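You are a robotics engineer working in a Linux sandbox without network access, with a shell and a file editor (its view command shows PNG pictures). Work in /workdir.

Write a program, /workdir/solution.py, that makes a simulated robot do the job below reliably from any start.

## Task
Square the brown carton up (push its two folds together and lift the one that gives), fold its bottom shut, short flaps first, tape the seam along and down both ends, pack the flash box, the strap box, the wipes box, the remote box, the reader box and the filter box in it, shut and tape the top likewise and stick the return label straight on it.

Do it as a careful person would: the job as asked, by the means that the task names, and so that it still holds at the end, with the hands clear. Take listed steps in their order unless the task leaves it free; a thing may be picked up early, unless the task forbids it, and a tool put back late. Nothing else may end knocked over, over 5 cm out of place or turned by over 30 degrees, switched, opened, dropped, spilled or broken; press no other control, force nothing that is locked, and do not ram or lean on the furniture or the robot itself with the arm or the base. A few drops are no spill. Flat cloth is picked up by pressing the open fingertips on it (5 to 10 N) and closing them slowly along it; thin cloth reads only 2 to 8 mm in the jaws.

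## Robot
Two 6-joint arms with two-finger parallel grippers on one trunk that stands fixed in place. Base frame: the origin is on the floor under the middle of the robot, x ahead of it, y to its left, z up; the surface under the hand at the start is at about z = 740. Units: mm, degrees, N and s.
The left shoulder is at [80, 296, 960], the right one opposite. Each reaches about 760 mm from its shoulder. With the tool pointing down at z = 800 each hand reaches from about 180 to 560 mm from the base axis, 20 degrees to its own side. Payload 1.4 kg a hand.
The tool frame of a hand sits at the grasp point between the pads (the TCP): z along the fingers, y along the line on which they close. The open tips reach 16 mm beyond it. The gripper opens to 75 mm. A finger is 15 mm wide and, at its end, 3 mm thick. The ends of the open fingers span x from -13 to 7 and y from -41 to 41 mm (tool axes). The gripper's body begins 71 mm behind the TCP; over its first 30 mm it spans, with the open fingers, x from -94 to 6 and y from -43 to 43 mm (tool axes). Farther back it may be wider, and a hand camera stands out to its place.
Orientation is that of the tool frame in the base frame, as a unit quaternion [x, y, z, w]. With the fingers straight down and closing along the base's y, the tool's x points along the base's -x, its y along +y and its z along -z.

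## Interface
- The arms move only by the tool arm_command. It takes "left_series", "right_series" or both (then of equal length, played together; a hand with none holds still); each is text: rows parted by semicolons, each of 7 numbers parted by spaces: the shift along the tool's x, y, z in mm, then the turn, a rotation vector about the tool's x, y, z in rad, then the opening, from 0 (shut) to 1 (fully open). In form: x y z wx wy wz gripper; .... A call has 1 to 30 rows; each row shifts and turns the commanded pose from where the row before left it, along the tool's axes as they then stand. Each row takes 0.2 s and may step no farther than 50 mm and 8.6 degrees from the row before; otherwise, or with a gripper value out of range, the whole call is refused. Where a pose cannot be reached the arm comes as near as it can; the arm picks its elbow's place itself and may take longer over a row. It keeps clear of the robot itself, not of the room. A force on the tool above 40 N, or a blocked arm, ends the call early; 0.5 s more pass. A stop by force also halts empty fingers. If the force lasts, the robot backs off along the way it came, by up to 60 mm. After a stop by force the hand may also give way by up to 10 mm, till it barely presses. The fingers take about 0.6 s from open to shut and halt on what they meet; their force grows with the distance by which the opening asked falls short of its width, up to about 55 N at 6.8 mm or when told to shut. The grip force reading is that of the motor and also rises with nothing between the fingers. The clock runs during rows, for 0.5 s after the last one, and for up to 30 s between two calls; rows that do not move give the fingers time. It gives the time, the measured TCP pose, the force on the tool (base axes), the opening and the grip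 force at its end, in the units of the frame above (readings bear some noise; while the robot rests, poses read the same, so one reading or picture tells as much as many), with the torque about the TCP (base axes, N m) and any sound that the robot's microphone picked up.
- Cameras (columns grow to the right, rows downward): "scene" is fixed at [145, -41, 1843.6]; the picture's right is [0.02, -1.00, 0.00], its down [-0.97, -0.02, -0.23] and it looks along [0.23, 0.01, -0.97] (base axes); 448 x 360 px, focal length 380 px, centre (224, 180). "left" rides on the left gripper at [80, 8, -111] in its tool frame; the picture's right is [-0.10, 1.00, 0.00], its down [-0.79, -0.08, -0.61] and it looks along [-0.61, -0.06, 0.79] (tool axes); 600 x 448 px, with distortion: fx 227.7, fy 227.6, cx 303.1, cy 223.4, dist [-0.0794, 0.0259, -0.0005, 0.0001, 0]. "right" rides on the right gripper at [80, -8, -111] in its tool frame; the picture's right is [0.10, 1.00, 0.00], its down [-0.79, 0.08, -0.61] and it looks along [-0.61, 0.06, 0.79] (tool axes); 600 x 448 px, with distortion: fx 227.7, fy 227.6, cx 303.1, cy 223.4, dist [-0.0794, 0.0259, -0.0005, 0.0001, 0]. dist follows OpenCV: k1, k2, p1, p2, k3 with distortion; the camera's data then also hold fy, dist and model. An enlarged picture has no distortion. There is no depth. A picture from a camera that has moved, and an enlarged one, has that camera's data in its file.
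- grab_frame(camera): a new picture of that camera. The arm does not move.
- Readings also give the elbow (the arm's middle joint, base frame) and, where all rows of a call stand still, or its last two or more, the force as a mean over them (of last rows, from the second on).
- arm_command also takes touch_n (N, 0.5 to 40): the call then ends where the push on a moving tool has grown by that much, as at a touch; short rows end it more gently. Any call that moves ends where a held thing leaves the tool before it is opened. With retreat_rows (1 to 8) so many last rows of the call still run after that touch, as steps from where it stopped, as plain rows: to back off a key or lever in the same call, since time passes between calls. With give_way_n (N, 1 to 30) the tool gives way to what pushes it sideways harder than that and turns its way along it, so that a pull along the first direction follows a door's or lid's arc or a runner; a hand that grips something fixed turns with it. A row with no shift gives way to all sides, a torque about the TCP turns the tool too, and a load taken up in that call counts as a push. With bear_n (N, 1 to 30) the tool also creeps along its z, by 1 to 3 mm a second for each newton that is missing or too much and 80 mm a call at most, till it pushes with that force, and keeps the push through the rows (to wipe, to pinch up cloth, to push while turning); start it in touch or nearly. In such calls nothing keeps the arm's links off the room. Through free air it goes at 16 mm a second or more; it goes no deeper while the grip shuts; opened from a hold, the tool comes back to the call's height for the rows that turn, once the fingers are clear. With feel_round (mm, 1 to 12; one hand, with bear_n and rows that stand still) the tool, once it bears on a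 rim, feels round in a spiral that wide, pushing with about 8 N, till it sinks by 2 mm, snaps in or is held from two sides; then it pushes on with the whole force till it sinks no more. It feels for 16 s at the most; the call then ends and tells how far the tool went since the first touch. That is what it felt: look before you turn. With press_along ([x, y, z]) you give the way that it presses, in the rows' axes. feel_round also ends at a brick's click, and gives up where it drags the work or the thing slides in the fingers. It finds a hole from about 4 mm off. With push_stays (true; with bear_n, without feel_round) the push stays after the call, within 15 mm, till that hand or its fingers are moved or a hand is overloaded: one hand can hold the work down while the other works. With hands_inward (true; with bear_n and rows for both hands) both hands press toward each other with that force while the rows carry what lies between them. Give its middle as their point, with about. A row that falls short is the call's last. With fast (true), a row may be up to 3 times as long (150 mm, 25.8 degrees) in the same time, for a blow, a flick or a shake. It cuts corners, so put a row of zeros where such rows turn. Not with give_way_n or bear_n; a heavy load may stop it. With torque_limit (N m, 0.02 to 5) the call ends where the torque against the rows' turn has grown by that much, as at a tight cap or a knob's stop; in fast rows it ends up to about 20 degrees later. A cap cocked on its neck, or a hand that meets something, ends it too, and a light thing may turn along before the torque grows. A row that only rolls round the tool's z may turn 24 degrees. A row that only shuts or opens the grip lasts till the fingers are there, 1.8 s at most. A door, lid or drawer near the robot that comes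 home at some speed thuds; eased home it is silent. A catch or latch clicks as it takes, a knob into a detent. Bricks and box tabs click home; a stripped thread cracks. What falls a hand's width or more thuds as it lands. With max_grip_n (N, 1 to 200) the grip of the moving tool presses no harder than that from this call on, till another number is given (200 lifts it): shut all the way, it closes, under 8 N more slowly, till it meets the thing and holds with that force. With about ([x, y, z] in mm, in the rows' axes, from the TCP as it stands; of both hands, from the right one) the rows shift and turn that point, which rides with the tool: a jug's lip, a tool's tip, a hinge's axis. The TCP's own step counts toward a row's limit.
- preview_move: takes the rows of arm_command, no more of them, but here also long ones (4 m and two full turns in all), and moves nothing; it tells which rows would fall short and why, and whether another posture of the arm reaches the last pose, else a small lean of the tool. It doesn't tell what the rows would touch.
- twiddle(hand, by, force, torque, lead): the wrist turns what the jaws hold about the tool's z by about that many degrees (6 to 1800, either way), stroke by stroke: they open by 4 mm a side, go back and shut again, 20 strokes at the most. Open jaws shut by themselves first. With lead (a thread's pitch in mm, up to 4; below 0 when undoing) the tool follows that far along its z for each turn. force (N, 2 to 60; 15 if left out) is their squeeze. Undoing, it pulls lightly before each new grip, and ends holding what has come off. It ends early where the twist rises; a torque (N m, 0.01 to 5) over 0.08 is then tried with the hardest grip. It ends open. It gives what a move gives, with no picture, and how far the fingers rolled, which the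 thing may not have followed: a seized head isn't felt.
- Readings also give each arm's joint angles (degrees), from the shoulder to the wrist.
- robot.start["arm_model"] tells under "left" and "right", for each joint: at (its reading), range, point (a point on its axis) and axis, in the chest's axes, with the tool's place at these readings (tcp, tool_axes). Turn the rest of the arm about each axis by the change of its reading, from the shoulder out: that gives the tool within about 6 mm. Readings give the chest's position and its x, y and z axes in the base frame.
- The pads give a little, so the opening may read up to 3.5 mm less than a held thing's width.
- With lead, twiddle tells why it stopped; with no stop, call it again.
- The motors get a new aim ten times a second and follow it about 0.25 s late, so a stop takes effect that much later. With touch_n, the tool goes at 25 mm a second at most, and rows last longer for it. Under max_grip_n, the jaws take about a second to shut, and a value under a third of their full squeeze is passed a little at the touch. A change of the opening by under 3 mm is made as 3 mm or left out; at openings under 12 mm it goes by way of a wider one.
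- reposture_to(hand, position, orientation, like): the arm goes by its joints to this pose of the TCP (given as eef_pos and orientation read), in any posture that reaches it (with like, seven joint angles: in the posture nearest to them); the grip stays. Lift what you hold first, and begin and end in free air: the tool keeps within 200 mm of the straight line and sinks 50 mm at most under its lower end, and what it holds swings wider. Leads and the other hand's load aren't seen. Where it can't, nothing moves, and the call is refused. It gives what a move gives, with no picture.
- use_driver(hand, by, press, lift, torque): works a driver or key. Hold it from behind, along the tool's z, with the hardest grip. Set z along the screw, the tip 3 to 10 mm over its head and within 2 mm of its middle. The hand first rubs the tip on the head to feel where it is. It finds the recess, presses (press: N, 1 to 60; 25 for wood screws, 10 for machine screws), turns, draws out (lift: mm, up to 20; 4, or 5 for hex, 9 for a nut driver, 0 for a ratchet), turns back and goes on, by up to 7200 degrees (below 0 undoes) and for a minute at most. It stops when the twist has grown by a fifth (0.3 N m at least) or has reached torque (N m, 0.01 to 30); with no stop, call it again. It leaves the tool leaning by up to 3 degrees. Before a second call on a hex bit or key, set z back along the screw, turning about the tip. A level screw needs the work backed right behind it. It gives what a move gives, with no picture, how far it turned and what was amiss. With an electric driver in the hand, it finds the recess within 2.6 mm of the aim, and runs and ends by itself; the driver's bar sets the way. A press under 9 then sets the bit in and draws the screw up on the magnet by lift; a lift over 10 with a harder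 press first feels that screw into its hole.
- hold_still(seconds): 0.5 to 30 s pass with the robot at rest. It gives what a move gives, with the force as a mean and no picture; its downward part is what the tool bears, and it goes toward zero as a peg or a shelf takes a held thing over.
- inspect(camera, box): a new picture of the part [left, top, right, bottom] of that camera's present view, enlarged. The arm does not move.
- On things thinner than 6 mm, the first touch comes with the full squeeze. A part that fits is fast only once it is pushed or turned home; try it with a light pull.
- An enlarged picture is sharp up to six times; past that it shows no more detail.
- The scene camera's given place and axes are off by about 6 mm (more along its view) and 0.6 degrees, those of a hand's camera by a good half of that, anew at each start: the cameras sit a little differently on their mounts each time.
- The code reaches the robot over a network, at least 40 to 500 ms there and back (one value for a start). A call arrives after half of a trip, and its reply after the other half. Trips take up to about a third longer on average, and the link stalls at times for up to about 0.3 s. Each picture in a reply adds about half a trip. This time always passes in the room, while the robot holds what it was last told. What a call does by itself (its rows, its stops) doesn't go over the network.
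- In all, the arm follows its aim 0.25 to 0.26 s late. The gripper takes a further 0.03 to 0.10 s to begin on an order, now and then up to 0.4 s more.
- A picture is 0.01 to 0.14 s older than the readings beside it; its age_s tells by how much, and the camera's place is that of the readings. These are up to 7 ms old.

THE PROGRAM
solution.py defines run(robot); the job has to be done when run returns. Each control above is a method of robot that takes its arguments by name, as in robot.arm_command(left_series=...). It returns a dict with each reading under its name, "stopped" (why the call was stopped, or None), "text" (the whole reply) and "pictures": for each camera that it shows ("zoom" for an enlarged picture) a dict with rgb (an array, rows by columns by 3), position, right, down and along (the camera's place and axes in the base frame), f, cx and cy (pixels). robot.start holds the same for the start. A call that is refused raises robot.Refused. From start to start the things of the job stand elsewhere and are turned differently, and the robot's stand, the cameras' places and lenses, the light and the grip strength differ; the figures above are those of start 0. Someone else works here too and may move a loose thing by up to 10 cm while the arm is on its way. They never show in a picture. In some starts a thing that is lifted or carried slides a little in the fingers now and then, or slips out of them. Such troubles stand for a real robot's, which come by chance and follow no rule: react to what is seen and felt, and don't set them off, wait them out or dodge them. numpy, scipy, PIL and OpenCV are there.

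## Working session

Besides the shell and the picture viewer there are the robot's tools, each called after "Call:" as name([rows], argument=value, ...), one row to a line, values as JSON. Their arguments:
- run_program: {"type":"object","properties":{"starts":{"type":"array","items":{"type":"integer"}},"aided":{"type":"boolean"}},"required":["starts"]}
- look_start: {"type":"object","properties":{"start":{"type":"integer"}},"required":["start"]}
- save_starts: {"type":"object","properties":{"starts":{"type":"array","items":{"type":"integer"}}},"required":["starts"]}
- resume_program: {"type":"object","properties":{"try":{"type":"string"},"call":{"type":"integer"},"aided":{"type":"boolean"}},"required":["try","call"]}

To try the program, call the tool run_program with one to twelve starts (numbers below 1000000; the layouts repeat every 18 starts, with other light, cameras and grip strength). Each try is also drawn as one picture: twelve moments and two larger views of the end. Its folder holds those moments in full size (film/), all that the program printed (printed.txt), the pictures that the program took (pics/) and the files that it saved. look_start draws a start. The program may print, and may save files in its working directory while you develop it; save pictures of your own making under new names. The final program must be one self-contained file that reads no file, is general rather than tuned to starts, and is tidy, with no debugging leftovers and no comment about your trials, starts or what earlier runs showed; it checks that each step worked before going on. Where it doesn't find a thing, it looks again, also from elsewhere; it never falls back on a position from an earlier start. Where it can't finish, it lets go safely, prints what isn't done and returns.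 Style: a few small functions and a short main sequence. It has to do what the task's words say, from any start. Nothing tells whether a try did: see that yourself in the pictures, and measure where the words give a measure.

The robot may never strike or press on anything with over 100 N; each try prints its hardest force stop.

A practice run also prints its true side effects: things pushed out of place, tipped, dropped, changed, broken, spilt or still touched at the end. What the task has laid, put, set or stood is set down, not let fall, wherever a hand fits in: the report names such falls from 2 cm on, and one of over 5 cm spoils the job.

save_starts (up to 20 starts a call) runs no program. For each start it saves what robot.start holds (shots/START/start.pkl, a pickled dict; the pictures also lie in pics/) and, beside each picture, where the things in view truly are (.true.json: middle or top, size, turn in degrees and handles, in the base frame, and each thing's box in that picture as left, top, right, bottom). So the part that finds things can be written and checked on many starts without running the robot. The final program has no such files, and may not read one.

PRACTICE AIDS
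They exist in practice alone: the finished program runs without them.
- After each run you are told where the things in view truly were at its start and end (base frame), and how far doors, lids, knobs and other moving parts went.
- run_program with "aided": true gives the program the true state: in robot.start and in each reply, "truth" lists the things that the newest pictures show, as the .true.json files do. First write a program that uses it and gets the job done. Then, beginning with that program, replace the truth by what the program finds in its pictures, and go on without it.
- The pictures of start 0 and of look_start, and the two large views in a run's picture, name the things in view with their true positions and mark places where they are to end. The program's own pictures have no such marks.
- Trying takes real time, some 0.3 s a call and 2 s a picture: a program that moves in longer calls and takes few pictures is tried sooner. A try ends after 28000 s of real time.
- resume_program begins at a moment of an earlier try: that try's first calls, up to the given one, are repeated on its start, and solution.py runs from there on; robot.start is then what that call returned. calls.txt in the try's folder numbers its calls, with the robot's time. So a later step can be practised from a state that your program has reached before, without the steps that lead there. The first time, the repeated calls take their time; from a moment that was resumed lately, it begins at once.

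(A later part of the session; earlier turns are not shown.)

```bash
cd /workdir; cat src/6_bench.py src/4_things.py; cat /tmp/g3.py
```

```text
# ---------------------------------------------------------------- looking and planning

ROOM = corners((-500, -1500, TABLE), (1500, 1500, TABLE))


class Bench(Rig):
    """The robot at the table, with the places where it has last seen the things."""

    def __init__(self, robot):
        super().__init__(robot)
        self.places, self.forms = {}, {}

    def note(self, thing, place):
        self.places[thing.name], self.forms[thing.name] = place, thing
        self.blocks[thing.name] = [Block(place, *solid) for solid in thing.solids]
        return place

    def forget(self, name):
        self.blocks.pop(name, None)

    def postures(self, hand, count=30000):
        """Random postures that hold the tool, pointing downward, over the table."""
        q = RANDOM.uniform((-75, -25, 35, -72, -72, -108), (75, 75, 155, 80, 72, 108), (count, 6))
        p, R = forward(q, self.arms[hand].base)
        q = q[(p[:, 0] > 240) & (p[:, 2] > 820) & (p[:, 2] < 1080) & (R[:, 2, 2] < -.1)]
        return q[self.clearance(hand, q, 75) > 22]

    def outlook(self, hand, point, offset):
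        """A posture in which a hand's camera sees a point from about this offset, clear of the fingers."""
        q, lens = self.postures(hand), self.arms[hand].mounted
        p, R = forward(q, self.arms[hand].base)
        eye = p + R @ lens.position
        sight = np.einsum('nij,ni->nj', R, point - eye) / norm(point - eye)[:, None]
        cost = norm(eye - point - offset) + 600 * np.maximum(norm(sight - (-.15, 0, .99)) - .2, 0)
        return self.arms[hand].way(q[cost.argmin()], 75)

    def hand_view(self, hand, points, side):
        distance = 130 + norm(np.ptp(points, axis=0)) / 2
        self.travel(hand, self.outlook(hand, points.mean(0), vec(*side) / norm(side) * distance))
        return self.view(points, hand)

    def looks(self, points, near, free):
        """Ever more views of some points: as the arms stand, with the free ones drawn back, and from their cameras."""
        yield [self.view(points, camera) for camera in ('scene', *near)]
        for hand in free:
            self.rest(hand, 2)
        scene = self.view(points)
        yield [scene]
        for side in (-.2, 0, 1), (-.5, .5, 1), (-.5, -.5, 1):
            for hand in sorted(free, key=lambda hand: norm(SHOULDER[hand] - points.mean(0)))[:1]:
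                yield [scene, self.hand_view(hand, points, side)]

    def sweep(self, free):
        """Views of the whole table."""
        yield [self.view(ROOM)]
        for hand in free:
            for y in 520, 330, 120:
                middle = vec(self.places['table'].x + 200, SIDE[hand] * y, TABLE)
                yield [self.hand_view(hand, around(middle[None], 220), (-.3, 0, 1))]
            self.rest(hand, 2)

    def guesses(self, thing, view, near=ORIGIN, reach=np.inf):
        """Places on the table, clear of other things, where a view shows a patch of a thing's colour."""
        kinds, point, least = thing.clue
        others = [block for other in (GUN, FEEDER, LEAFLET) if other.name != thing.name
                  for block in self.blocks.get(other.name, ())]
        spots = [spot for spot in view.blobs(kinds, point[2], least)
                 if self.inset(spot) > 0 and norm(spot[:2] - near[:2]) < reach
                 and all(block.distance(spot) > 0 for block in others)]
        return [Place(*spot[:2], yaw).moved(-point[0], -point[1]) for spot in spots[:6]
                for yaw in range(-90, thing.period - 90, 15)]

    def inset(self, points):
        """How far points lie inside the table's edge."""
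        return -self.blocks['table'][0].distance(points * (1, 1, 0) + 370 * Z)

    def screened(self, view, thing):
        """A view in which the carton counts as unseen, if it may hide the thing."""
        if thing.name in ('carton', 'label') or 'carton' not in self.blocks:
            return view
        cover = view.drawn([(around(block.corners(), 8), None) for block in self.blocks['carton']])
        return view._replace(kinds=view.kinds * ~((cover > 0) & np.isin(view.kinds, (WOOD, CARD, TAPE))))

    def spot(self, forms, views, starts, least=.5):
        """The form and place of a thing that agree best with these views, if one shows this share of it well."""
        views = [self.screened(view, forms[0]) for view in views]
        found = [(form, search(views, form.shape, starts)) for form in forms if starts]
        found.sort(key=lambda hit: -sum(view.score(placed(hit[0].shape, *hit[1])) for view in views))
        for form, place in found[:1]:
            shape = placed(form.shape, *place)
            sights = [(view.seen(shape), view.match(shape) - form.match) for view in views]
            if any(seen > least and fits > 0 for seen, fits in sights) and all(
                    seen < .3 or fits > -.3 for seen, fits in sights):
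                return form, place
        return None

    def find(self, *forms, near=(), free=HANDS):
        """Looks for a thing, in any of these forms, round its last place and then everywhere.

        near: hands whose cameras help from where they are; free: those that may be moved for a better look.
        """
        name = forms[0].name
        last, found = self.places.get(name), None
        if last:
            points = np.vstack([points_of(placed(form.shape, *last)) for form in forms])
            found = self.spot(forms, [self.view(around(points, 30), camera) for camera in ('scene', *near)], [last], .3)
            if not found or found[1].apart(last) > 30:
                found = self.seek(forms, self.looks(around(points, 130), near, free), last, 220)
        found = found or self.seek(forms, self.sweep(free), ORIGIN, np.inf)
        if not found:
            raise Failed(f'the {name} is not to be seen')
        return self.note(found[0], found[1].facing((last or ORIGIN).yaw, found[0].period))

    def examine(self, *forms):
        """Tells which of these forms a thing has, with the help of a look from the side."""
        place = self.find(*forms)
        points = around(np.vstack([points_of(placed(form.shape, *place)) for form in forms]), 20)
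        views = [self.view(points), self.hand_view(RIGHT, points, (-.8, -.5, .6))]
        self.rest(RIGHT, 1)
        form, found = self.spot(forms, views, [place], .3) or (self.forms[forms[0].name], place)
        self.note(form, found.facing(place.yaw, form.period))
        return form

    def seek(self, forms, looks, near, reach):
        for views in looks:
            guesses = [guess for view in views for guess in self.guesses(forms[0], view, near, reach)]
            found = self.spot(forms, views, [near] * (near != ORIGIN) + guesses)
            if found:
                return found
        return None

    def stays(self, name, near):
        """Tells whether a thing is still where it was last seen, as far as pictures from here show."""
        form, place = self.forms[name], self.places[name]
        shape = placed(form.shape, *place)
        views = [self.screened(self.view(around(points_of(shape), 30), camera), form) for camera in ('scene', *near)]
        views = [view for view in views if view.seen(shape) > .25]
        return not views or (max(view.match(shape) for view in views) > form.match - .2
                             and search(views, form.shape, [place]).apart(place) < 20)

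    def survey(self):
        """Finds the table and what lies on it in the scene camera's picture. Gives the things that it shows well."""
        view = self.view(ROOM)
        edges = fit([view], lambda x, y: placed(TOP.shape, x, y, 0), (250, 30), (32, 32), spread=30)
        table = self.note(TOP, Place(*edges, 0))
        wood = view.lens.lift(np.argwhere(view.kinds.T == WOOD), TABLE)
        wood = table.local(wood[(self.inset(wood) > 0) & (wood[:, 0] < table.x + 250)])
        self.blocks['table'][0] = Block(table, (0, np.percentile(wood[:, 1], .3), 0), (820, 620, TABLE))
        starts = [table.moved(x, y, yaw) for x in (410, 450, 490) for y in range(-100, 101, 50) for yaw in (-20, 0, 20)]
        leaflet = search([view], LEAFLET.shape, starts)
        self.note(LEAFLET, leaflet if 380 < table.local(leaflet.at(0, 0, 0))[0] < 540 else table.moved(390))
        shown = []
        for thing in TRAY, FLAT, GUN, FEEDER:
            found = self.spot([thing], [view], self.guesses(thing, view))
            if found:
                shown.append(thing)
                self.note(thing, found[1].facing(0, thing.period))
        return view, shown

    def finger_postures(self, hand, backdrop, count):
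        """Postures, unlike each other, in which the scene camera shows both fingertips against a light ground."""
        light = cv2.blur(np.isin(backdrop.kinds, (WOOD, CARD, WHITE)).astype(np.float32), (15, 15)) > .9
        q, lens = self.postures(hand, 60000), backdrop.lens
        p, R = forward(q, self.arms[hand].base)
        tips = p[:, None] + vec((0, 40, 12), (0, -40, 12)) @ R.transpose(0, 2, 1)
        column, row = np.clip(lens.project(tips), 0, lens.size - 1).astype(int).T
        sight = abs(np.einsum('nij,ni->nj', R, p - lens.position)) / norm(p - lens.position)[:, None]
        ahead = p + (R @ (-.3, 0, .95)) * (p[:, 2:] - TABLE) / np.maximum(-R[:, 2:] @ (-.3, 0, .95), .1)
        good = (light[row, column].all(0) & (np.minimum(row, column).min(0) > 10) & (sight[:, 1] < .6)
                & (sight[:, 2] < .8) & (REGION.distance(ahead) < -60)
                & (p[:, 2] < 1000) & (SIDE[hand] * p[:, 1] > -130))
        middles, radii = balls(q[good], self.arms[hand].base, 75)
        q = np.array([k for k, ends, m in zip(q[good], tips[good], middles)
                      if not hidden(lens.position, ends, m[:15], radii[:15] + 15).any()])
        if len(q) < count:
            raise Failed('the scene camera does not show the work place')
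        chosen, weights = [q[0]], vec(2, 2, 1.5, 1, 1, .7)
        while len(chosen) < count:
            chosen.append(q[np.min([norm((q - k) * weights) for k in chosen], 0).argmax()])
        return chosen

    def finger_shots(self, hand, backdrop):
        arm, shots, chosen = self.arms[hand], [], self.finger_postures(hand, backdrop, 11)
        while chosen:
            q = chosen.pop(int(np.argmin([norm(k - arm.q) for k in chosen])))
            self.travel(hand, arm.way(q, 75))
            for camera, points in ('scene', arm.point() + corners((-60,) * 3, (60,) * 3)), (hand, ROOM):
                picture = self.picture(points, camera)
                shots.append(Shot(camera, hand, arm.joints() - arm.offsets, arm.width, picture))
        self.rest(hand, 2)
        self.wood[hand] = np.median([wood_tint(*shot.view[:2]) for shot in shots if shot.camera == hand], 0)
        return [shot._replace(view=View.of(*shot.view, self.wood[shot.camera])) for shot in shots]

    def calibrate(self):
        """Shows the fingers to the scene camera and the table to the hands' cameras, and solves for their errors."""
        for hand in HANDS:
            self.rest(hand, 2)
        backdrop, things = self.survey()
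        self.blocks['unknown'] = [Block(ORIGIN, (0, -900, 0), (1500, 900, 815))]
        shots = [Shot('scene', None, None, 0, self.view(around(points_of(placed(t.shape, *self.places[t.name])), 40)))
                 for t in things]
        for _ in range(2):
            shots += [shot for hand in HANDS for shot in self.finger_shots(hand, backdrop)]
            calibration = Calibration(shots, things, [self.places[thing.name] for thing in things])
            if calibration.solve() < 1.6:
                break
        self.scene_error, errors = calibration.split(calibration.errors)
        for hand, arm in self.arms.items():
            arm.offsets, arm.mount, arm.base = errors[hand]
            arm.aim = Way(*arm.pose(), arm.aim.grip, ZERO, ZERO)
        del self.blocks['unknown']


# ---------------------------------------------------------------- the things of the job

NEUTRAL, COLOURED = (GREY, DARK, WHITE), (RED, GREEN, BLUE, YELLOW)
BROWN = paint([CARD, TAPE], either=[*COLOURED, DARK])
CONTENTS = paint([CARD, TAPE, *COLOURED], [*NEUTRAL, PALE])
GUN_LEVEL = 769
ROLLER = vec(238.5, -33.5, GUN_LEVEL)  # in the lying gun's frame, whose x runs from the handle to the head
OPEN, HALF_SHUT, SHUT = (0, 0, 0, 0), (0, 85, 0, 85), (90, 90, 90, 90)
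AJAR = (50, 85, 50, 85), (0, 85, 50, 85)

# shape and solids are in the thing's frame; clue: kinds of pixel, the point that they show and their least area;
# period: the turn after which it looks the same; match: how well a picture has to agree
Thing = namedtuple('Thing', 'name shape solids clue period match freight', defaults=[None])
# what the jaws read on a thing and how hard they grip it, its weight and where that acts, and balls that cover it
Freight = namedtuple('Freight', 'width squeeze weight middle balls')


def drum(x, y, radius, half):
    return np.array([(x + radius * cos(a), y + radius * sin(a), z) for a in range(0, 360, 18) for z in (-half, half)])


def placed(shape, x, y, yaw):
    return posed(shape, vec(x, y, 0), rot(Z, yaw))


def box_thing(name, length, width, height, kinds):
    low, high = (-length / 2, -width / 2, 744), (length / 2, width / 2, 744 + height)
    shape = [halo(vec(*low) - (12, 12, 0), vec(*high) + (12, 12, 0), kinds[:1]),
             (corners(low, high), paint(kinds, [GREY, WHITE, PALE], [*COLOURED, DARK]))]
    level = 744 + height / 2
    cover = vec(*((x * (length / 2 - 16), 0, level, 22) for x in (-1, 0, 1)))
    return Thing(name + ' box', shape, [(low, high)], (kinds, (0, 0, high[2]), 500), 90 if length == width else 180, .6,
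                 Freight(width - .5, 25, 1, level * Z, cover))


@functools.cache
def carton(height, upper=OPEN, lower=OPEN, axes=((1, 0, 0), (0, 1, 0), (0, 0, 1)), shear=90):
    """The carton with its middle at a height and with these axes: x along the seam, z to the upper flaps.

    The flaps' angles count inward and are given for the left, near, right and far one.
    """
    across = vec(cos(shear), sin(shear), 0)
    ring = [x * X + y * across for x, y in ((110, 75), (-110, 75), (-110, -75), (110, -75))]
    parts = []
    for a, b, inward, *angles in zip(ring, np.roll(ring, -1, 0), (-Y, X, Y, -X), upper, lower):
        hinges = [np.array([end + side * 50.5 * Z - thick * inward for end in (a, b) for thick in (-1, 1.5)])
                  for side in (1, -1)]
        parts += [np.vstack(hinges)] + [np.vstack([hinge, hinge + 76 * (side * cos(angle) * Z + sin(angle) * inward)])
                                        for side, hinge, angle in zip((1, -1), hinges, angles)]
    contents = [(corners((-100, -65, -45), (100, 65, 15)), CONTENTS)] * (lower == SHUT)
    shape = posed([(points, BROWN) for points in parts] + contents, height * Z, vec(*axes).T)
    low, high = points_of(shape).min(0), points_of(shape).max(0)
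    return Thing('carton', [halo(low - (20, 20, 0), high + 20, [CARD]), (points_of(shape), 0 * BROWN), *shape],
                 [(low, high)], ((CARD,), (0, 0, height), 3000), 180, .58)


def points_of(shape):
    return np.vstack([points for points, _ in solid(shape)])


def lying(shear=90):
    """The carton on a long wall, opened by this angle, with its bottom flaps toward -x."""
    return carton(742 + 75 * sin(shear), axes=((0, -1, 0), (0, 0, 1), (-1, 0, 0)), shear=shear) if shear else FLAT


GUN_SHAPE = [(drum(235, -32.5, 11.5, 27), paint([DARK], [TAPE, CARD, GREY])),
             (corners((-57, -9.5, -15), (70, 9.5, 15)), paint([RED])),
             (drum(131, 26, 54, 25), paint([TAPE, RED], [CARD])), (drum(131, 26, 30, 1) + 25 * Z, paint([RED], [DARK]))]
GUN_BALLS = vec((-40, 0, 16), (0, 0, 16), (105, 3, 30), (105, 50, 30), (155, 3, 30), (155, 50, 30), (195, -12, 30),
                (228, -25, 28))
GUN = Thing('tape gun', posed(GUN_SHAPE, GUN_LEVEL * Z, np.eye(3)),
            [((-57, -11, 0), (73, 11, 787)), ((77, -28, 0), (185, 80, 798)), ((170, -45, 0), (250, 20, 798))],
            ((RED,), (131, 26, 795), 500), 360, .5,
            Freight(21.8, 200, 4.6, vec(60, 10, 773), np.insert(GUN_BALLS, 2, GUN_LEVEL, 1)))
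TRAY = Thing('tray', [(np.vstack([drum(x, y, 15, 6) for x in (-150, 150) for y in (-85, 85)]) + 746 * Z,
                       paint([TEAL, PALE], [*COLOURED, *NEUTRAL]))],
             [((-165, -100, 0), (165, 100, 753))], ((TEAL, PALE), (0, 0, 746), 2000), 180, .55)
FLAT = Thing('carton', [(corners((-127, -185, 742), (127, 185, 750)), BROWN)], [((-127, -185, 0), (127, 185, 753))],
             ((CARD,), (0, 0, 746), 3000), 180, .8)
FEEDER = Thing('label feeder', [(corners((-24, -59, 740), (84, 59, 811)), paint([DARK, GREY], [TEAL, PALE], [WHITE])),
                                (corners((-57, -38, 815), (57, 38, 815)), paint([WHITE], [GREY], [DARK]))],
               [((-57, -60, 0), (85, 60, 816))], ((WHITE,), (0, 0, 815), 1500), 360, .75)
LEAFLET = Thing('leaflet', [(np.array([(x, y, z) for x, z in ((0, 742), (134, 1005)) for y in (-210, 210)]),
                             paint([WHITE, CARD, TAPE], [GREY], [DARK])),
                            (corners((-40, -210, TABLE), (-2, 210, TABLE)),
                             3 * paint([], either=set(KINDS) - {WHITE}))],
                [((22 * k, -210, 0), (195, 210, 785 + 44 * k)) for k in range(6)], None, 360, .3)
TOP = Thing('table', [(corners((0, -620, TABLE), (820, 620, TABLE)),
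                       paint([WOOD], [CARD, TAPE, TEAL, PALE, *COLOURED], [WHITE]))],
            [((0, -620, 0), (820, 620, TABLE)), ((520, -620, 0), (820, 620, 880))], None, 360, .4)
UPSIDE_DOWN, UPRIGHT = 866.5, 792.5  # heights of the carton's middle
PAPER = paint([WHITE], [GREY, DARK])
HELD_LABEL = Thing('label', [(vec(*((x, y, z) for x, z in ((10, 0), (111, -26)) for y in (-38, 38))), PAPER)], [], None,
                   360, .4, Freight(.3, 200, 0, ZERO, vec((45, 0, -8, 40), (90, 0, -20, 40))))
STUCK_LABEL = Thing('label', [(corners((-57, -38, 846), (57, 38, 846)), PAPER)], [],
                    ((WHITE,), (0, 0, 846), 1500), 180, .6)
ON_END = carton(TABLE + 111, SHUT, OPEN, ((0, 0, -1), (0, 1, 0), (1, 0, 0)))._replace(period=360)
BOXES = [box_thing('flash', 88, 52, 40, (DARK, GREY)), box_thing('strap', 90, 44, 32, (RED,)),
         box_thing('wipes', 76, 48, 28, (GREEN,)), box_thing('remote', 74, 40, 26, (BLUE,)),
         box_thing('reader', 66, 42, 22, (WHITE, GREY)), box_thing('filter', 54, 54, 20, (YELLOW,))]


def box_size(box):
    (low, high), = box.solids
    return vec(*high) - low


def on_its_side(box):
    length, width, height = box_size(box)
    return box_thing(box.name.split()[0], length, height, width, box.clue[0])


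def fingers(width):
    sections = (16.5, (0, 6), 2.5), (13.5, (-4.5, 7), 3.8), (-15, (-29.6, 6.3), 10.8)
    one = np.array([(x, width / 2 + y, z) for z, ends, thick in sections for x in ends for y in (0, thick)])
    return [(one * vec(1, side, 1), paint([DARK, GREY])) for side in (1, -1)]


def search(views, shape, starts):
    """The best place for a shape that is found from any of these starts."""
    def model(*x):
        return placed(shape, *x)

    def lack(x):
        return -sum(view.score(model(*x)) for view in views)

    tries = [fit(views, model, start, (12, 12, 6), 1) for start in sorted(starts, key=lack)[:4]]
    return Place(*fit(views, model, min(tries, key=lack), (4, 4, 2), 3))


def around(points, margin):
    return corners(points.min(0) - vec(margin, margin, 0), points.max(0) + vec(margin, margin, 0))
import sys; sys.path.insert(0,'/tmp')
from g2 import *
C=list(cases())
def mk(extra,yaw=0,fw=0):
  def flap_way(place, side, hinge, angle, along=-15, push=0, off=0, out=56):
    normal = vec(0, side * cos(angle), sin(angle))
    late = np.interp(angle, (30, 75), (0, 1))
    point = vec(along+(side<0)*fw*(1-late), side * 74, hinge) + out * vec(0, -side * sin(angle), cos(angle)) + (1.5 + off) * normal
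    axes, grip = ((lean(22 + 33 * late, 28 - 28 * late, place.yaw + 10 + 20 * late), 0) if side > 0
                  else (lean(-28-extra*(1-late), 8, place.yaw+yaw*(1-late)), 62))
    return Way(place.world(point), axes, grip, -push * place.R @ normal, vec(-2, -side * (3 + grip / 2), 16))
  return flap_way
for extra,yaw,fw in (0,0,0),(10,0,0),(16,0,0),(22,0,0),(16,0,10):
  sol.flap_way=mk(extra,yaw,fw); R=[];S=[]
  for name,job,place,bad in C:
    ph=top_flaps(place,UPRIGHT+50.5,0,0); D=gaps(job,ph[4]); R.append(D)
    S.append([slack(job.right.solve(ph[4]['right'])).min(),job.suit(sol.TO_FOLD,lambda p:top_flaps(p,UPRIGHT+50.5,0,0),place)[0]])
  R=np.array(R);S=np.array(S)
  print(extra,yaw,fw,'link-hand',R[:,:,:7,7:].min((0,2,3)).round(),'5-7',R[:,:,5,7].min().round(),'hand-hand',R[:,:,7:,7:].min((0,2,3)).round(),'slack',S[:,0].min().round(),'cost',np.percentile(S[:,1],[50,100]).round())
sol.flap_way=mk(0)
for k,nm in (7,'second'),(8,'pin'):
  R=[]
  for name,job,place,bad in C:
    ph=top_flaps(place,UPRIGHT+50.5,0,0); p=dict(ph[k]); 
    p.setdefault('right',ph[7]['right'][-1:]*len(p['left'])); R.append(gaps(job,p))
  R=np.array(R); print(nm,R[:,:,:7,7:].min((0,2,3)).round(),R[:,:,7:,:7].min((0,2,3)).round(),R[:,:,7:15,7:15].min((0,2,3)).round(),R[:,:,7:,7:].min((0,2,3)).round())
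```

```bash
cd /workdir; cat src/1_arm.py src/2_rig.py | cut -c1-130
```

```text
"""Sets up a flat carton, tapes its bottom, packs six boxes, tapes its top and labels it.

Lengths are in mm, angles in degrees and forces in N. All places are in the calibrated base frame.
"""
import contextlib
import functools
import itertools
import re
from collections import namedtuple

import cv2
import numpy as np
from scipy.optimize import least_squares
from scipy.spatial.transform import Rotation


class Failed(Exception):
    """A step could not be done."""


# ---------------------------------------------------------------- geometry

X, Y, Z = np.eye(3)
ZERO = np.zeros(3)
DOWN = np.diag([-1., 1., -1.])
TABLE = 740
RANDOM = np.random.default_rng(0)


def vec(*values):
    return np.array(values, float)


def norm(v):
    return np.linalg.norm(v, axis=-1)


def sin(deg):
    return np.sin(np.radians(deg))


def cos(deg):
    return np.cos(np.radians(deg))


def atan2(y, x):
    return np.degrees(np.arctan2(y, x))


def wrap(deg, period=360):
    return (deg + period / 2) % period - period / 2


def rot(axis, deg):
    """Rotation matrices about a unit axis, for one angle or an array of them."""
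    cross = np.array([[0, -axis[2], axis[1]], [axis[2], 0, -axis[0]], [-axis[1], axis[0], 0]])
    deg = np.asarray(deg, float)[..., None, None]
    return np.eye(3) + sin(deg) * cross + (1 - cos(deg)) * (cross @ cross)


def rotvec(R):
    return Rotation.from_matrix(R).as_rotvec(degrees=True)


def turned(v):
    return Rotation.from_rotvec(v, degrees=True).as_matrix()


def lean(left=0, ahead=0, yaw=0):
    """Tool pointing down, its top leaning to the left and its tip ahead, all turned by yaw."""
    return rot(Z, yaw) @ rot(X, -left) @ rot(Y, -ahead) @ DOWN


def corners(low, high):
    return np.array(list(itertools.product(*zip(low, high))), float)


class Place(namedtuple('Place', 'x y yaw')):
    """A frame that lies level; heights in it are those of the base frame."""

    @property
    def R(self):
        return rot(Z, self.yaw)

    def at(self, *local):
        return self.world(vec(*local))

    def world(self, points):
        return points @ self.R.T + vec(self.x, self.y, 0)

    def local(self, points):
        return (points - vec(self.x, self.y, 0)) @ self.R

    def moved(self, x=0, y=0, yaw=0):
        return Place(*self.at(x, y, 0)[:2], self.yaw + yaw)

    def apart(self, other):
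        """How far a point 100 mm out is moved at most by going from this place to the other."""
        return np.hypot(self.x - other.x, self.y - other.y) + 1.75 * abs(wrap(self.yaw - other.yaw))

    def toward(self, end, share):
        return Place(*(vec(*self) + share * (vec(*end.facing(self.yaw, 360)) - self)))

    def facing(self, yaw, period=180):
        """The same place, described with the one of its equivalent turns that is nearest to yaw."""
        return self._replace(yaw=yaw + wrap(self.yaw - yaw, period))


class Block(namedtuple('Block', 'place low high')):
    """An upright box between two corners, which are given in a place's frame."""

    def distance(self, points):
        local = self.place.local(points)
        out = np.maximum(vec(*self.low) - local, local - vec(*self.high))
        return norm(np.maximum(out, 0)) + np.minimum(out.max(-1), 0)

    def corners(self):
        return self.place.world(corners(self.low, self.high))


# ---------------------------------------------------------------- arm model

LEFT, RIGHT = HANDS = 'left', 'right'
SIDE = {LEFT: 1, RIGHT: -1}
SHOULDER = {hand: vec(60, 300 * SIDE[hand], 960) for hand in HANDS}
AXES = np.array([Z, Y, Y, Y, X, Z])
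LINKS = np.array([(20, 0, 0), (0, 0, 264), (-60, 0, 245), (0, 0, 73.9), (0, 0, 0), (43.9, 0, 166.4)])
LOWER, UPPER = vec(-140, -88, 20, -88, -88, -118), vec(140, 118, 168, 88, 88, 118)
SERVO_GIVE = np.degrees(1 / vec(80, 80, 80, 10, 10, 10))  # degrees per N m, shown by the readings
GEAR_GIVE = vec(0, .035, 0, .3, .3, 0)  # degrees per N m, hidden from the readings
WEIGHTS = [(1, 13.7, (0, 0, 132)), (2, 9.8, (-30, 0, 122)), (3, 4.4, (0, 0, 37)), (4, 3.9, (0, 0, 38)),
           (5, 6.9, (0, 0, 95))]  # joint, weight and where it acts in that joint's frame
LINK_BALLS = {1: [(0, 0, 130, 45)], 2: [(0, 0, 0, 55), (-55, 0, 70, 42), (-60, 0, 150, 42)],
              3: [(0, 0, 0, 42), (-55, 0, 74, 38)], 4: [(0, 0, 0, 35)]}  # for each joint: middles and radii
HAND_BALLS = np.array([(-20, 20, -80, 28), (-20, -20, -80, 28), (-70, 20, -85, 28), (-70, -20, -85, 28),
                       (-44, 0, -120, 32), (87, 0, -125, 20), (50, 0, -125, 12), (15, 0, -125, 12)], float)
FINGER_BALLS = np.array([(-3, 1, 8, 9), (-12, 4, -14, 15), (-20, 8, -45, 22), (-62, 8, -50, 24)], float)
TIP = vec(-2, 0, 17)
ORIGIN = Place(0, 0, 0)
TRUNK = [Block(ORIGIN, (-300, -420, 0), (178, 420, 872)), Block(ORIGIN, (-150, -70, 0), (30, 70, 2000))]

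BODY = [(corners(*ends), None) for ends in (((-100, -420, 830), (178, 420, 872)), ((-90, -35, 872), (-20, 35, 1500)))]


def chain(q, base=ZERO):
    """Origin and axes of each joint's frame, and last of the tool."""
    p, R, frames = base + np.zeros(np.shape(q)[:-1] + (3,)), np.eye(3), []
    for axis, link, angle in zip(AXES, LINKS, np.moveaxis(q, -1, 0)):
        R = R @ rot(axis, angle)
        frames.append((p, R))
        p = p + R @ link
    return frames + [(p, R)]


def forward(q, base):
    return chain(q, base)[-1]


def inverse(p, R, base):
    """Joint angles for a tool pose; out of reach, the elbow's angle falls below its limit."""
    wrist = p - R @ LINKS[5] - base
    swing = atan2(wrist[..., 1], wrist[..., 0])
    M = rot(Z, -swing) @ R
    pitch = wrap(atan2(M[..., 0, 2], M[..., 2, 2]) - 120) + 120
    tilt = -np.degrees(np.arcsin(np.clip(M[..., 1, 2], -1, 1)))
    M = rot(X, -tilt) @ rot(Y, -pitch) @ M
    out, up = norm(wrist[..., :2]) - 20 - 73.9 * sin(pitch), wrist[..., 2] - 73.9 * cos(pitch)
    upper, fore = norm(LINKS[1:3])
    stretch = (out ** 2 + up ** 2 - upper ** 2 - fore ** 2) / (2 * upper * fore)
    bend = np.degrees(np.arccos(np.clip(stretch, -1, 1))) - 100 * np.maximum(stretch - 1, 0)
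    lift = atan2(out, up) - atan2(fore * sin(bend), upper + fore * cos(bend))
    bend = bend + atan2(60, 245)
    return np.stack([swing, lift, bend, pitch - lift - bend, tilt, atan2(M[..., 1, 0], M[..., 0, 0])], -1)


def slack(q):
    """Degrees that are left to each joint's limits."""
    return np.minimum(q - LOWER, UPPER - q)


def torques(frames, point, force, last=5):
    """Joint torques (N m) from a force at a point of the link behind the joint last."""
    return np.stack([(R @ axis * np.cross(point - p, force)).sum(-1) * (joint <= last)
                     for joint, (axis, (p, R)) in enumerate(zip(AXES, frames))], -1) / 1000


def sag(q):
    frames = chain(q)
    return GEAR_GIVE * sum(torques(frames, frames[joint][0] + frames[joint][1] @ vec(*at), -weight * Z, joint)
                           for joint, weight, at in WEIGHTS)


def balls(q, base, opening, held=()):
    """Middles and radii of balls that cover an arm and what it holds."""
    frames, finger = chain(q, base), FINGER_BALLS + vec(0, opening / 2, 0, 0)
    groups = [*LINK_BALLS.items(), (6, [*HAND_BALLS, *finger, *(finger * vec(1, -1, 1, 1)), *held])]
    middles = [frames[joint][0][..., None, :] + vec(*group)[:, :3] @ np.swapaxes(frames[joint][1], -1, -2)
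               for joint, group in groups]
    return np.concatenate(middles, -2), vec(*(ball[3] for _, group in groups for ball in group))


class Way(namedtuple('Way', 'p R grip force at', defaults=(0, ZERO, TIP))):
    """Puts the tool's point at on p, with the axes R, the jaws grip mm apart, pushing with force."""

    @property
    def tcp(self):
        return self.p - self.R @ self.at

    def but(self, shift=ZERO, **changes):
        return self._replace(p=self.p + shift, **changes)

    def toward(self, end, count):
        """Evenly spaced ways from this one to end."""
        p, turn = self.tcp + self.R @ end.at, rotvec(self.R.T @ end.R)
        return [Way(p + u * (end.p - p), self.R @ turned(u * turn), end.grip,
                    self.force + u * (end.force - self.force), end.at) for u in np.arange(1, count + 1) / count]


class Grasp(namedtuple('Grasp', 'p R')):
    """The tool's pose in the frame of what it holds."""

    def local(self, points):
        return (points - self.p) @ self.R

    def pose(self, p, R):
        """The held thing's pose for one of the tool."""
        return p - R @ self.R.T @ self.p, R @ self.R.T

    @property
    def ahead(self):
        return atan2(self.R[0, 2], -self.R[2, 2])

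    def slid(self, x, z, angle):
        return Grasp(self.p + self.R @ (x, 0, z), self.R @ rot(Y, angle))

    def way(self, at, point, axes, grip=0, force=ZERO):
        """Puts the held thing's point at on point, with these axes."""
        return Way(point, axes @ self.R, grip, force, self.local(at))


Load = namedtuple('Load', 'weight middle balls', defaults=(0, ZERO, ()))  # in the tool's frame


# ---------------------------------------------------------------- moving

RESTS = [vec(swing, -8, 110, 72, 0, 0) for swing in (20, 60, 105)]


class Arm:
    """One arm: its calibration, its last readings and what it was last told."""

    def __init__(self, hand, reply):
        self.hand, self.base = hand, SHOULDER[hand]
        self.load, self.held, self.grasp = Load(), None, None
        self.offsets, self.mount = np.zeros((2, 6))
        self.read(reply)
        self.mounted = Lens.of(reply['pictures'][hand], self.reading)
        self.aim, self.sent = Way(ZERO, DOWN, self.width), None
        self.adopt()

    def read(self, reply):
        hand, side = self.hand, SIDE[self.hand]
        swing, lift, _, bend, pitch, tilt, roll = self.angles = reply[hand + '_joint angles']
        self.q = vec(-side * swing, lift, bend, pitch, -side * (tilt - 90), -side * roll)
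        self.reading = vec(*reply[hand + '_eef_pos']), Rotation.from_quat(reply[hand + '_orientation']).as_matrix()
        self.force, self.torque = vec(*reply[hand + '_wrist_force']), vec(*reply[hand + '_wrist_torque'])
        self.width = reply[hand + '_gripper_width']

    def commanded(self):
        """The pose that the motors pull toward, roughly, as their load shows it."""
        frames = chain(self.q)
        twist = [R @ axis @ self.torque for axis, (_, R) in zip(AXES, frames)]
        load = torques(frames, frames[-1][0], self.force) + twist
        return forward(self.q - SERVO_GIVE * load, SHOULDER[self.hand])

    def adopt(self):
        """Goes on from where the arm is, after a stop."""
        self.sent, self.aim, self.unsure = self.commanded(), Way(*self.pose(), self.aim.grip, ZERO, ZERO), True

    def carry(self, thing=None, grasp=None):
        """Notes what the hand holds, and how."""
        self.held, self.grasp, self.load = thing, grasp, Load()
        if thing:
            _, _, weight, middle, cover = thing.freight
            self.load = Load(weight, grasp.local(middle), np.c_[grasp.local(cover[:, :3]), cover[:, 3]])

    def burden(self, q, force=ZERO, at=TIP):
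        frames = chain(q)
        p, R = frames[-1]
        return torques(frames, p + R @ self.load.middle, -self.load.weight * Z) - torques(frames, p + R @ at, force)

    def joints(self):
        return self.q + self.offsets + sag(self.q) + GEAR_GIVE * self.burden(self.q)

    def pose(self):
        return forward(self.joints(), self.base)

    def point(self, at=TIP):
        p, R = self.pose()
        return p + R @ at

    def solve(self, ways):
        return inverse(np.array([way.tcp for way in ways]), np.array([way.R for way in ways]), self.base)

    def way(self, q, grip=0):
        return Way(*forward(q, self.base), grip, ZERO, ZERO)

    def give(self, q, way):
        return self.offsets + sag(q) + (SERVO_GIVE + GEAR_GIVE) * self.burden(q, way.force, way.at)

    def posture(self, way):
        """Joint angles for a way. Where it is out of reach, the tool gives up its lean sooner than its place."""
        def miss(q):
            p, R = forward(q, self.base)
            return np.r_[p + R @ way.at - way.p, rotvec(way.R.T @ R)]

        q, = self.solve([way])
        low, high = vec(LOWER + (1, 1, 6, 1, 1, 1), UPPER - 1) + self.give(np.clip(q, LOWER, UPPER), way)
        if (q < low).any() or (q > high).any():
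            q = least_squares(miss, np.clip(q, low + .5, high - .5), bounds=(low, high), max_nfev=15).x
        return q

    def command(self, way):
        """The pose to ask for so that the soft arm takes up a way and pushes as it says."""
        q = self.posture(way)
        return forward(np.clip(q - self.give(q, way), LOWER + 1, UPPER - 1), SHOULDER[self.hand])

    def balls(self):
        return balls(self.joints(), self.base, self.width, self.load.balls)


def ball_gaps(middles, radii, others, sizes):
    """How far each ball of one arm is from the other arm, less the margin that the robot keeps round their links."""
    radii, sizes = (each + 12 * (np.arange(len(each)) < 7) for each in (radii, sizes))
    return (norm(middles[..., None, :] - others[..., None, :, :]) - sizes).min(-1) - radii


def row_text(start, end, grip):
    (p0, R0), (p1, R1) = start, end
    return ' '.join('%.5f' % v for v in (*(R0.T @ (p1 - p0)), *np.radians(rotvec(R0.T @ R1)), min(grip / 75, 1)))


def row_number(stopped):
    return int(next(iter(re.findall(r'row (\d+)', stopped)), 1))


def rows_between(start, end, step, turn):
    return int(max(norm(end[0] - start[0]) / step, norm(rotvec(start[1].T @ end[1])) / turn)) + 1


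class Rig:
    """The robot with its calibration, and the obstacles that it knows of."""

    def __init__(self, robot):
        self.robot, self.heard, self.moving = robot, '', False
        self.arms = {hand: Arm(hand, robot.start) for hand in HANDS}
        self.left, self.right = self.arms.values()
        self.scene, self.scene_error = Lens.of(robot.start['pictures']['scene']), np.zeros(6)
        self.wood = {'scene': wood_tint(robot.start['pictures']['scene']['rgb'], self.scene)}
        self.blocks = {'table': [Block(ORIGIN, (0, -900, 0), (900, 900, 825)),
                                 Block(ORIGIN, (575, -900, 0), (1500, 900, 1100))]}

    def call(self, name, **arguments):
        reply = getattr(self.robot, name)(**arguments)
        for arm in self.arms.values():
            arm.read(reply)
        self.moving = name != 'hold_still'
        self.heard += reply.get('heard', '')
        return reply

    def wait(self, seconds=.5):
        self.call('hold_still', seconds=seconds)

    def move(self, step=15, turn=7, left=(), right=(), **options):
        """Leads one hand or both through their ways, in step. Gives the reason if they were stopped."""
        paths = {arm: ways for arm, ways in ((self.left, left), (self.right, right)) if ways}
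        todo = [[arm.aim for arm in paths]]
        for ends in zip(*paths.values()):
            count = max(max(rows_between((a.tcp, a.R), (b.tcp, b.R), step, turn), int(norm(b.force - a.force) / 3) + 1)
                        for a, b in zip(todo[-1], ends))
            todo += zip(*(a.toward(b, count) for a, b in zip(todo[-1], ends)))
        todo, stopped = todo[1:], None
        while todo and not stopped:
            rows, sent = [], [arm.sent for arm in paths]
            while todo and len(rows) < 30:
                poses = [Way(*arm.command(way), at=ZERO) for arm, way in zip(paths, todo[0])]
                parts = max(rows_between(a, b, 48, 8.4) for a, b in zip(sent, poses))
                sent = [Way(*a, at=ZERO).toward(b, parts)[0][:2] for a, b in zip(sent, poses)]
                rows.append(list(zip(todo[0] if parts > 1 else todo.pop(0), sent)))
            stopped = self.play(dict(zip(paths, zip(*rows))), options)
            if stopped:
                todo = [[way for way, _ in row] for row in rows[row_number(stopped) - 1:]] + todo
                if 'blocked' in stopped and max(norm(way.force) for way in todo[0]) > 6:
                    return self.move(step, turn, **self.eased(paths, todo), **options)
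                if 'left the tool' in stopped and not any(arm.held for arm in paths):
                    stopped = None
            if not stopped and any(norm(arm.point(arm.aim.at) - arm.aim.p) > 45 for arm in paths):
                stopped = 'held back'
        for arm in self.arms.values():
            if stopped and norm(arm.commanded()[0] - arm.sent[0]) > 25:
                arm.adopt()
        return stopped

    def eased(self, arms, todo):
        """Both hands' ways with a lighter push, to go on with where a wrist has bent too far under it."""
        tracks = {arm: len(todo) * [arm.aim] for arm in self.arms.values()} | dict(zip(arms, zip(*todo)))
        for arm in tracks:
            arm.adopt()
        return {arm.hand: [way.but(force=.8 * way.force) for way in ways] for arm, ways in tracks.items()}

    def play(self, rows, options):
        poses = {arm: [arm.sent] + [pose for _, pose in rows[arm]] for arm in rows}
        series = {arm.hand + '_series': ';'.join(row_text(before, pose, way.grip)
                                                 for before, (way, pose) in zip(poses[arm], rows[arm])) for arm in rows}
        reply = self.call('arm_command', **series, **options)
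        stopped = reply['stopped'] or next((key for key in reply if 'out of reach' in key), None)
        for arm in rows:
            arm.aim, arm.sent = rows[arm][-1]
            if stopped:
                arm.adopt()
            if stopped and "row's line" in stopped:
                (start, _), (end, R) = poses[arm][row_number(stopped) - 1:][:2]
                line = end - start
                arm.sent = start + line * ((arm.sent[0] - start) @ line) / max(line @ line, 1e-6), R
        return stopped

    def go(self, hand, *ways, **options):
        return self.move(**{hand: ways}, **options)

    def clearance(self, hand, q, grip, ignore=()):
        """Least distance from an arm in the postures q to obstacles and the other arm; fingertips may come nearer."""
        middles, radii = balls(q, self.arms[hand].base, grip, self.arms[hand].load.balls)
        radii = radii - 12 * np.isin(radii, FINGER_BALLS[:2, 3])
        blocks = TRUNK + [block for name in self.blocks if name not in ignore for block in self.blocks[name]]
        gaps = [block.distance(middles) - radii for block in blocks]
        for name, other in self.arms.items():
            if name != hand and name not in ignore:
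                gaps.append(ball_gaps(middles, radii, *other.balls()))
        return np.min(gaps, (0, -1))

    def route(self, hand, start, end, grip):
        """Postures that lead from start to end with room to spare, by as short a way as is found."""
        def judged(stops):
            u = np.linspace(0, 1, 14)[:, None]
            q = (stops[:, :-1, None] * (1 - u) + stops[:, 1:, None] * u).reshape(len(stops), -1, 6)
            away = np.minimum(abs(q - start).max(-1) + rooms[0], abs(q - end).max(-1) + rooms[1])
            lack = np.maximum(np.minimum(away - 3, 25) - self.clearance(hand, q, grip), 0).max(-1)
            cost = norm(np.diff(stops, axis=1) * vec(1, 1, 1, .6, .6, .4)).sum(-1) + 12 * lack
            return stops[cost.argmin()], lack[cost.argmin()]

        rooms = self.clearance(hand, np.array([start, end]), grip)
        best, lack = judged(np.linspace(start, end, 4)[None])
        for spread in (12, 25, 12, 40, 20, 8, 50, 25, 12, 6):
            if lack < 2:
                break
            stops = np.repeat(best[None], 80, 0)
            stops[1:, 1:3] += spread * (RANDOM.normal(size=(79, 1, 6)) + RANDOM.normal(size=(79, 2, 6))) / 1.4
            stops[:, 1:3] = np.clip(stops[:, 1:3], LOWER + 5, UPPER - 5)
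            best, lack = judged(stops)
        if lack > 20:
            raise Failed(f'there is no free way for the {hand} arm')
        return best

    def travel(self, hand, way):
        """Takes a hand through free air to a way, round what is known to stand there."""
        arm = self.arms[hand]
        stops = self.route(hand, arm.posture(arm.aim), arm.posture(way), max(arm.width, way.grip))
        postures = [q for a, b in zip(stops, stops[1:]) for q in np.linspace(a, b, int(abs(b - a).max() / 6) + 2)[1:]]
        stopped = self.go(hand, *(arm.way(q, way.grip) for q in postures[:-1]), way, step=48, turn=8.4)
        if stopped:
            raise Failed(f'the {hand} arm was stopped on its way')
        if arm.unsure:
            with contextlib.suppress(self.robot.Refused):
                self.call('reposture_to', hand=hand, position=arm.sent[0].tolist(), like=list(arm.angles),
                          orientation=Rotation.from_matrix(arm.sent[1]).as_quat().tolist())
                arm.unsure = False

    def rest(self, hand, level=0):
        """Draws an empty arm back, the farther the higher the level."""
        arm = self.arms[hand]
        way = arm.way(RESTS[level] * vec(SIDE[hand], 1, 1, 1, 1, 1))
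        if norm(arm.aim.tcp - way.tcp) > 1:
            self.travel(hand, way)

    def lens(self, camera, given=None):
        """A camera's lens as calibrated, for its whole picture or for the given uncorrected one."""
        arm = self.arms.get(camera)
        if arm:
            return (given or arm.mounted).nudged(arm.mount).carried(*arm.pose())
        return (given or self.scene).nudged(self.scene_error)

    def picture(self, points, camera):
        """An enlarged picture of the room round these points, its lens with and without correction, and its scale."""
        if self.moving:
            self.wait()
        lens = self.lens(camera)
        pixels = np.clip(lens.project(points), 0, lens.size)
        half = lens.size / 2 * np.clip((np.ptp(pixels, axis=0) / lens.size).max(), 1 / 7, 1)
        middle = np.clip((pixels.min(0) + pixels.max(0)) / 2, half, lens.size - half)
        box = [int(v) for v in (*(middle - half), *(middle + half))]
        picture = self.robot.inspect(camera=camera, box=box)['pictures']['zoom']
        given = Lens.of(picture, self.arms[camera].reading if camera in HANDS else None)
        return picture['rgb'], self.lens(camera, given), given, norm(points.mean(0) - lens.position) / given.f

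    def view(self, points, camera='scene'):
        """A sorted picture of the room round these points, in which the robot counts as unseen."""
        view = View.of(*self.picture(points, camera), self.wood[camera])
        for arm in self.arms.values():
            blank(view.kinds, view.lens, *balls(arm.joints(), arm.base, arm.width))
        if camera == 'scene':
            view.kinds[(view.drawn(BODY) > 0) & np.isin(view.kinds, NEUTRAL)] = UNSEEN
        return view
```

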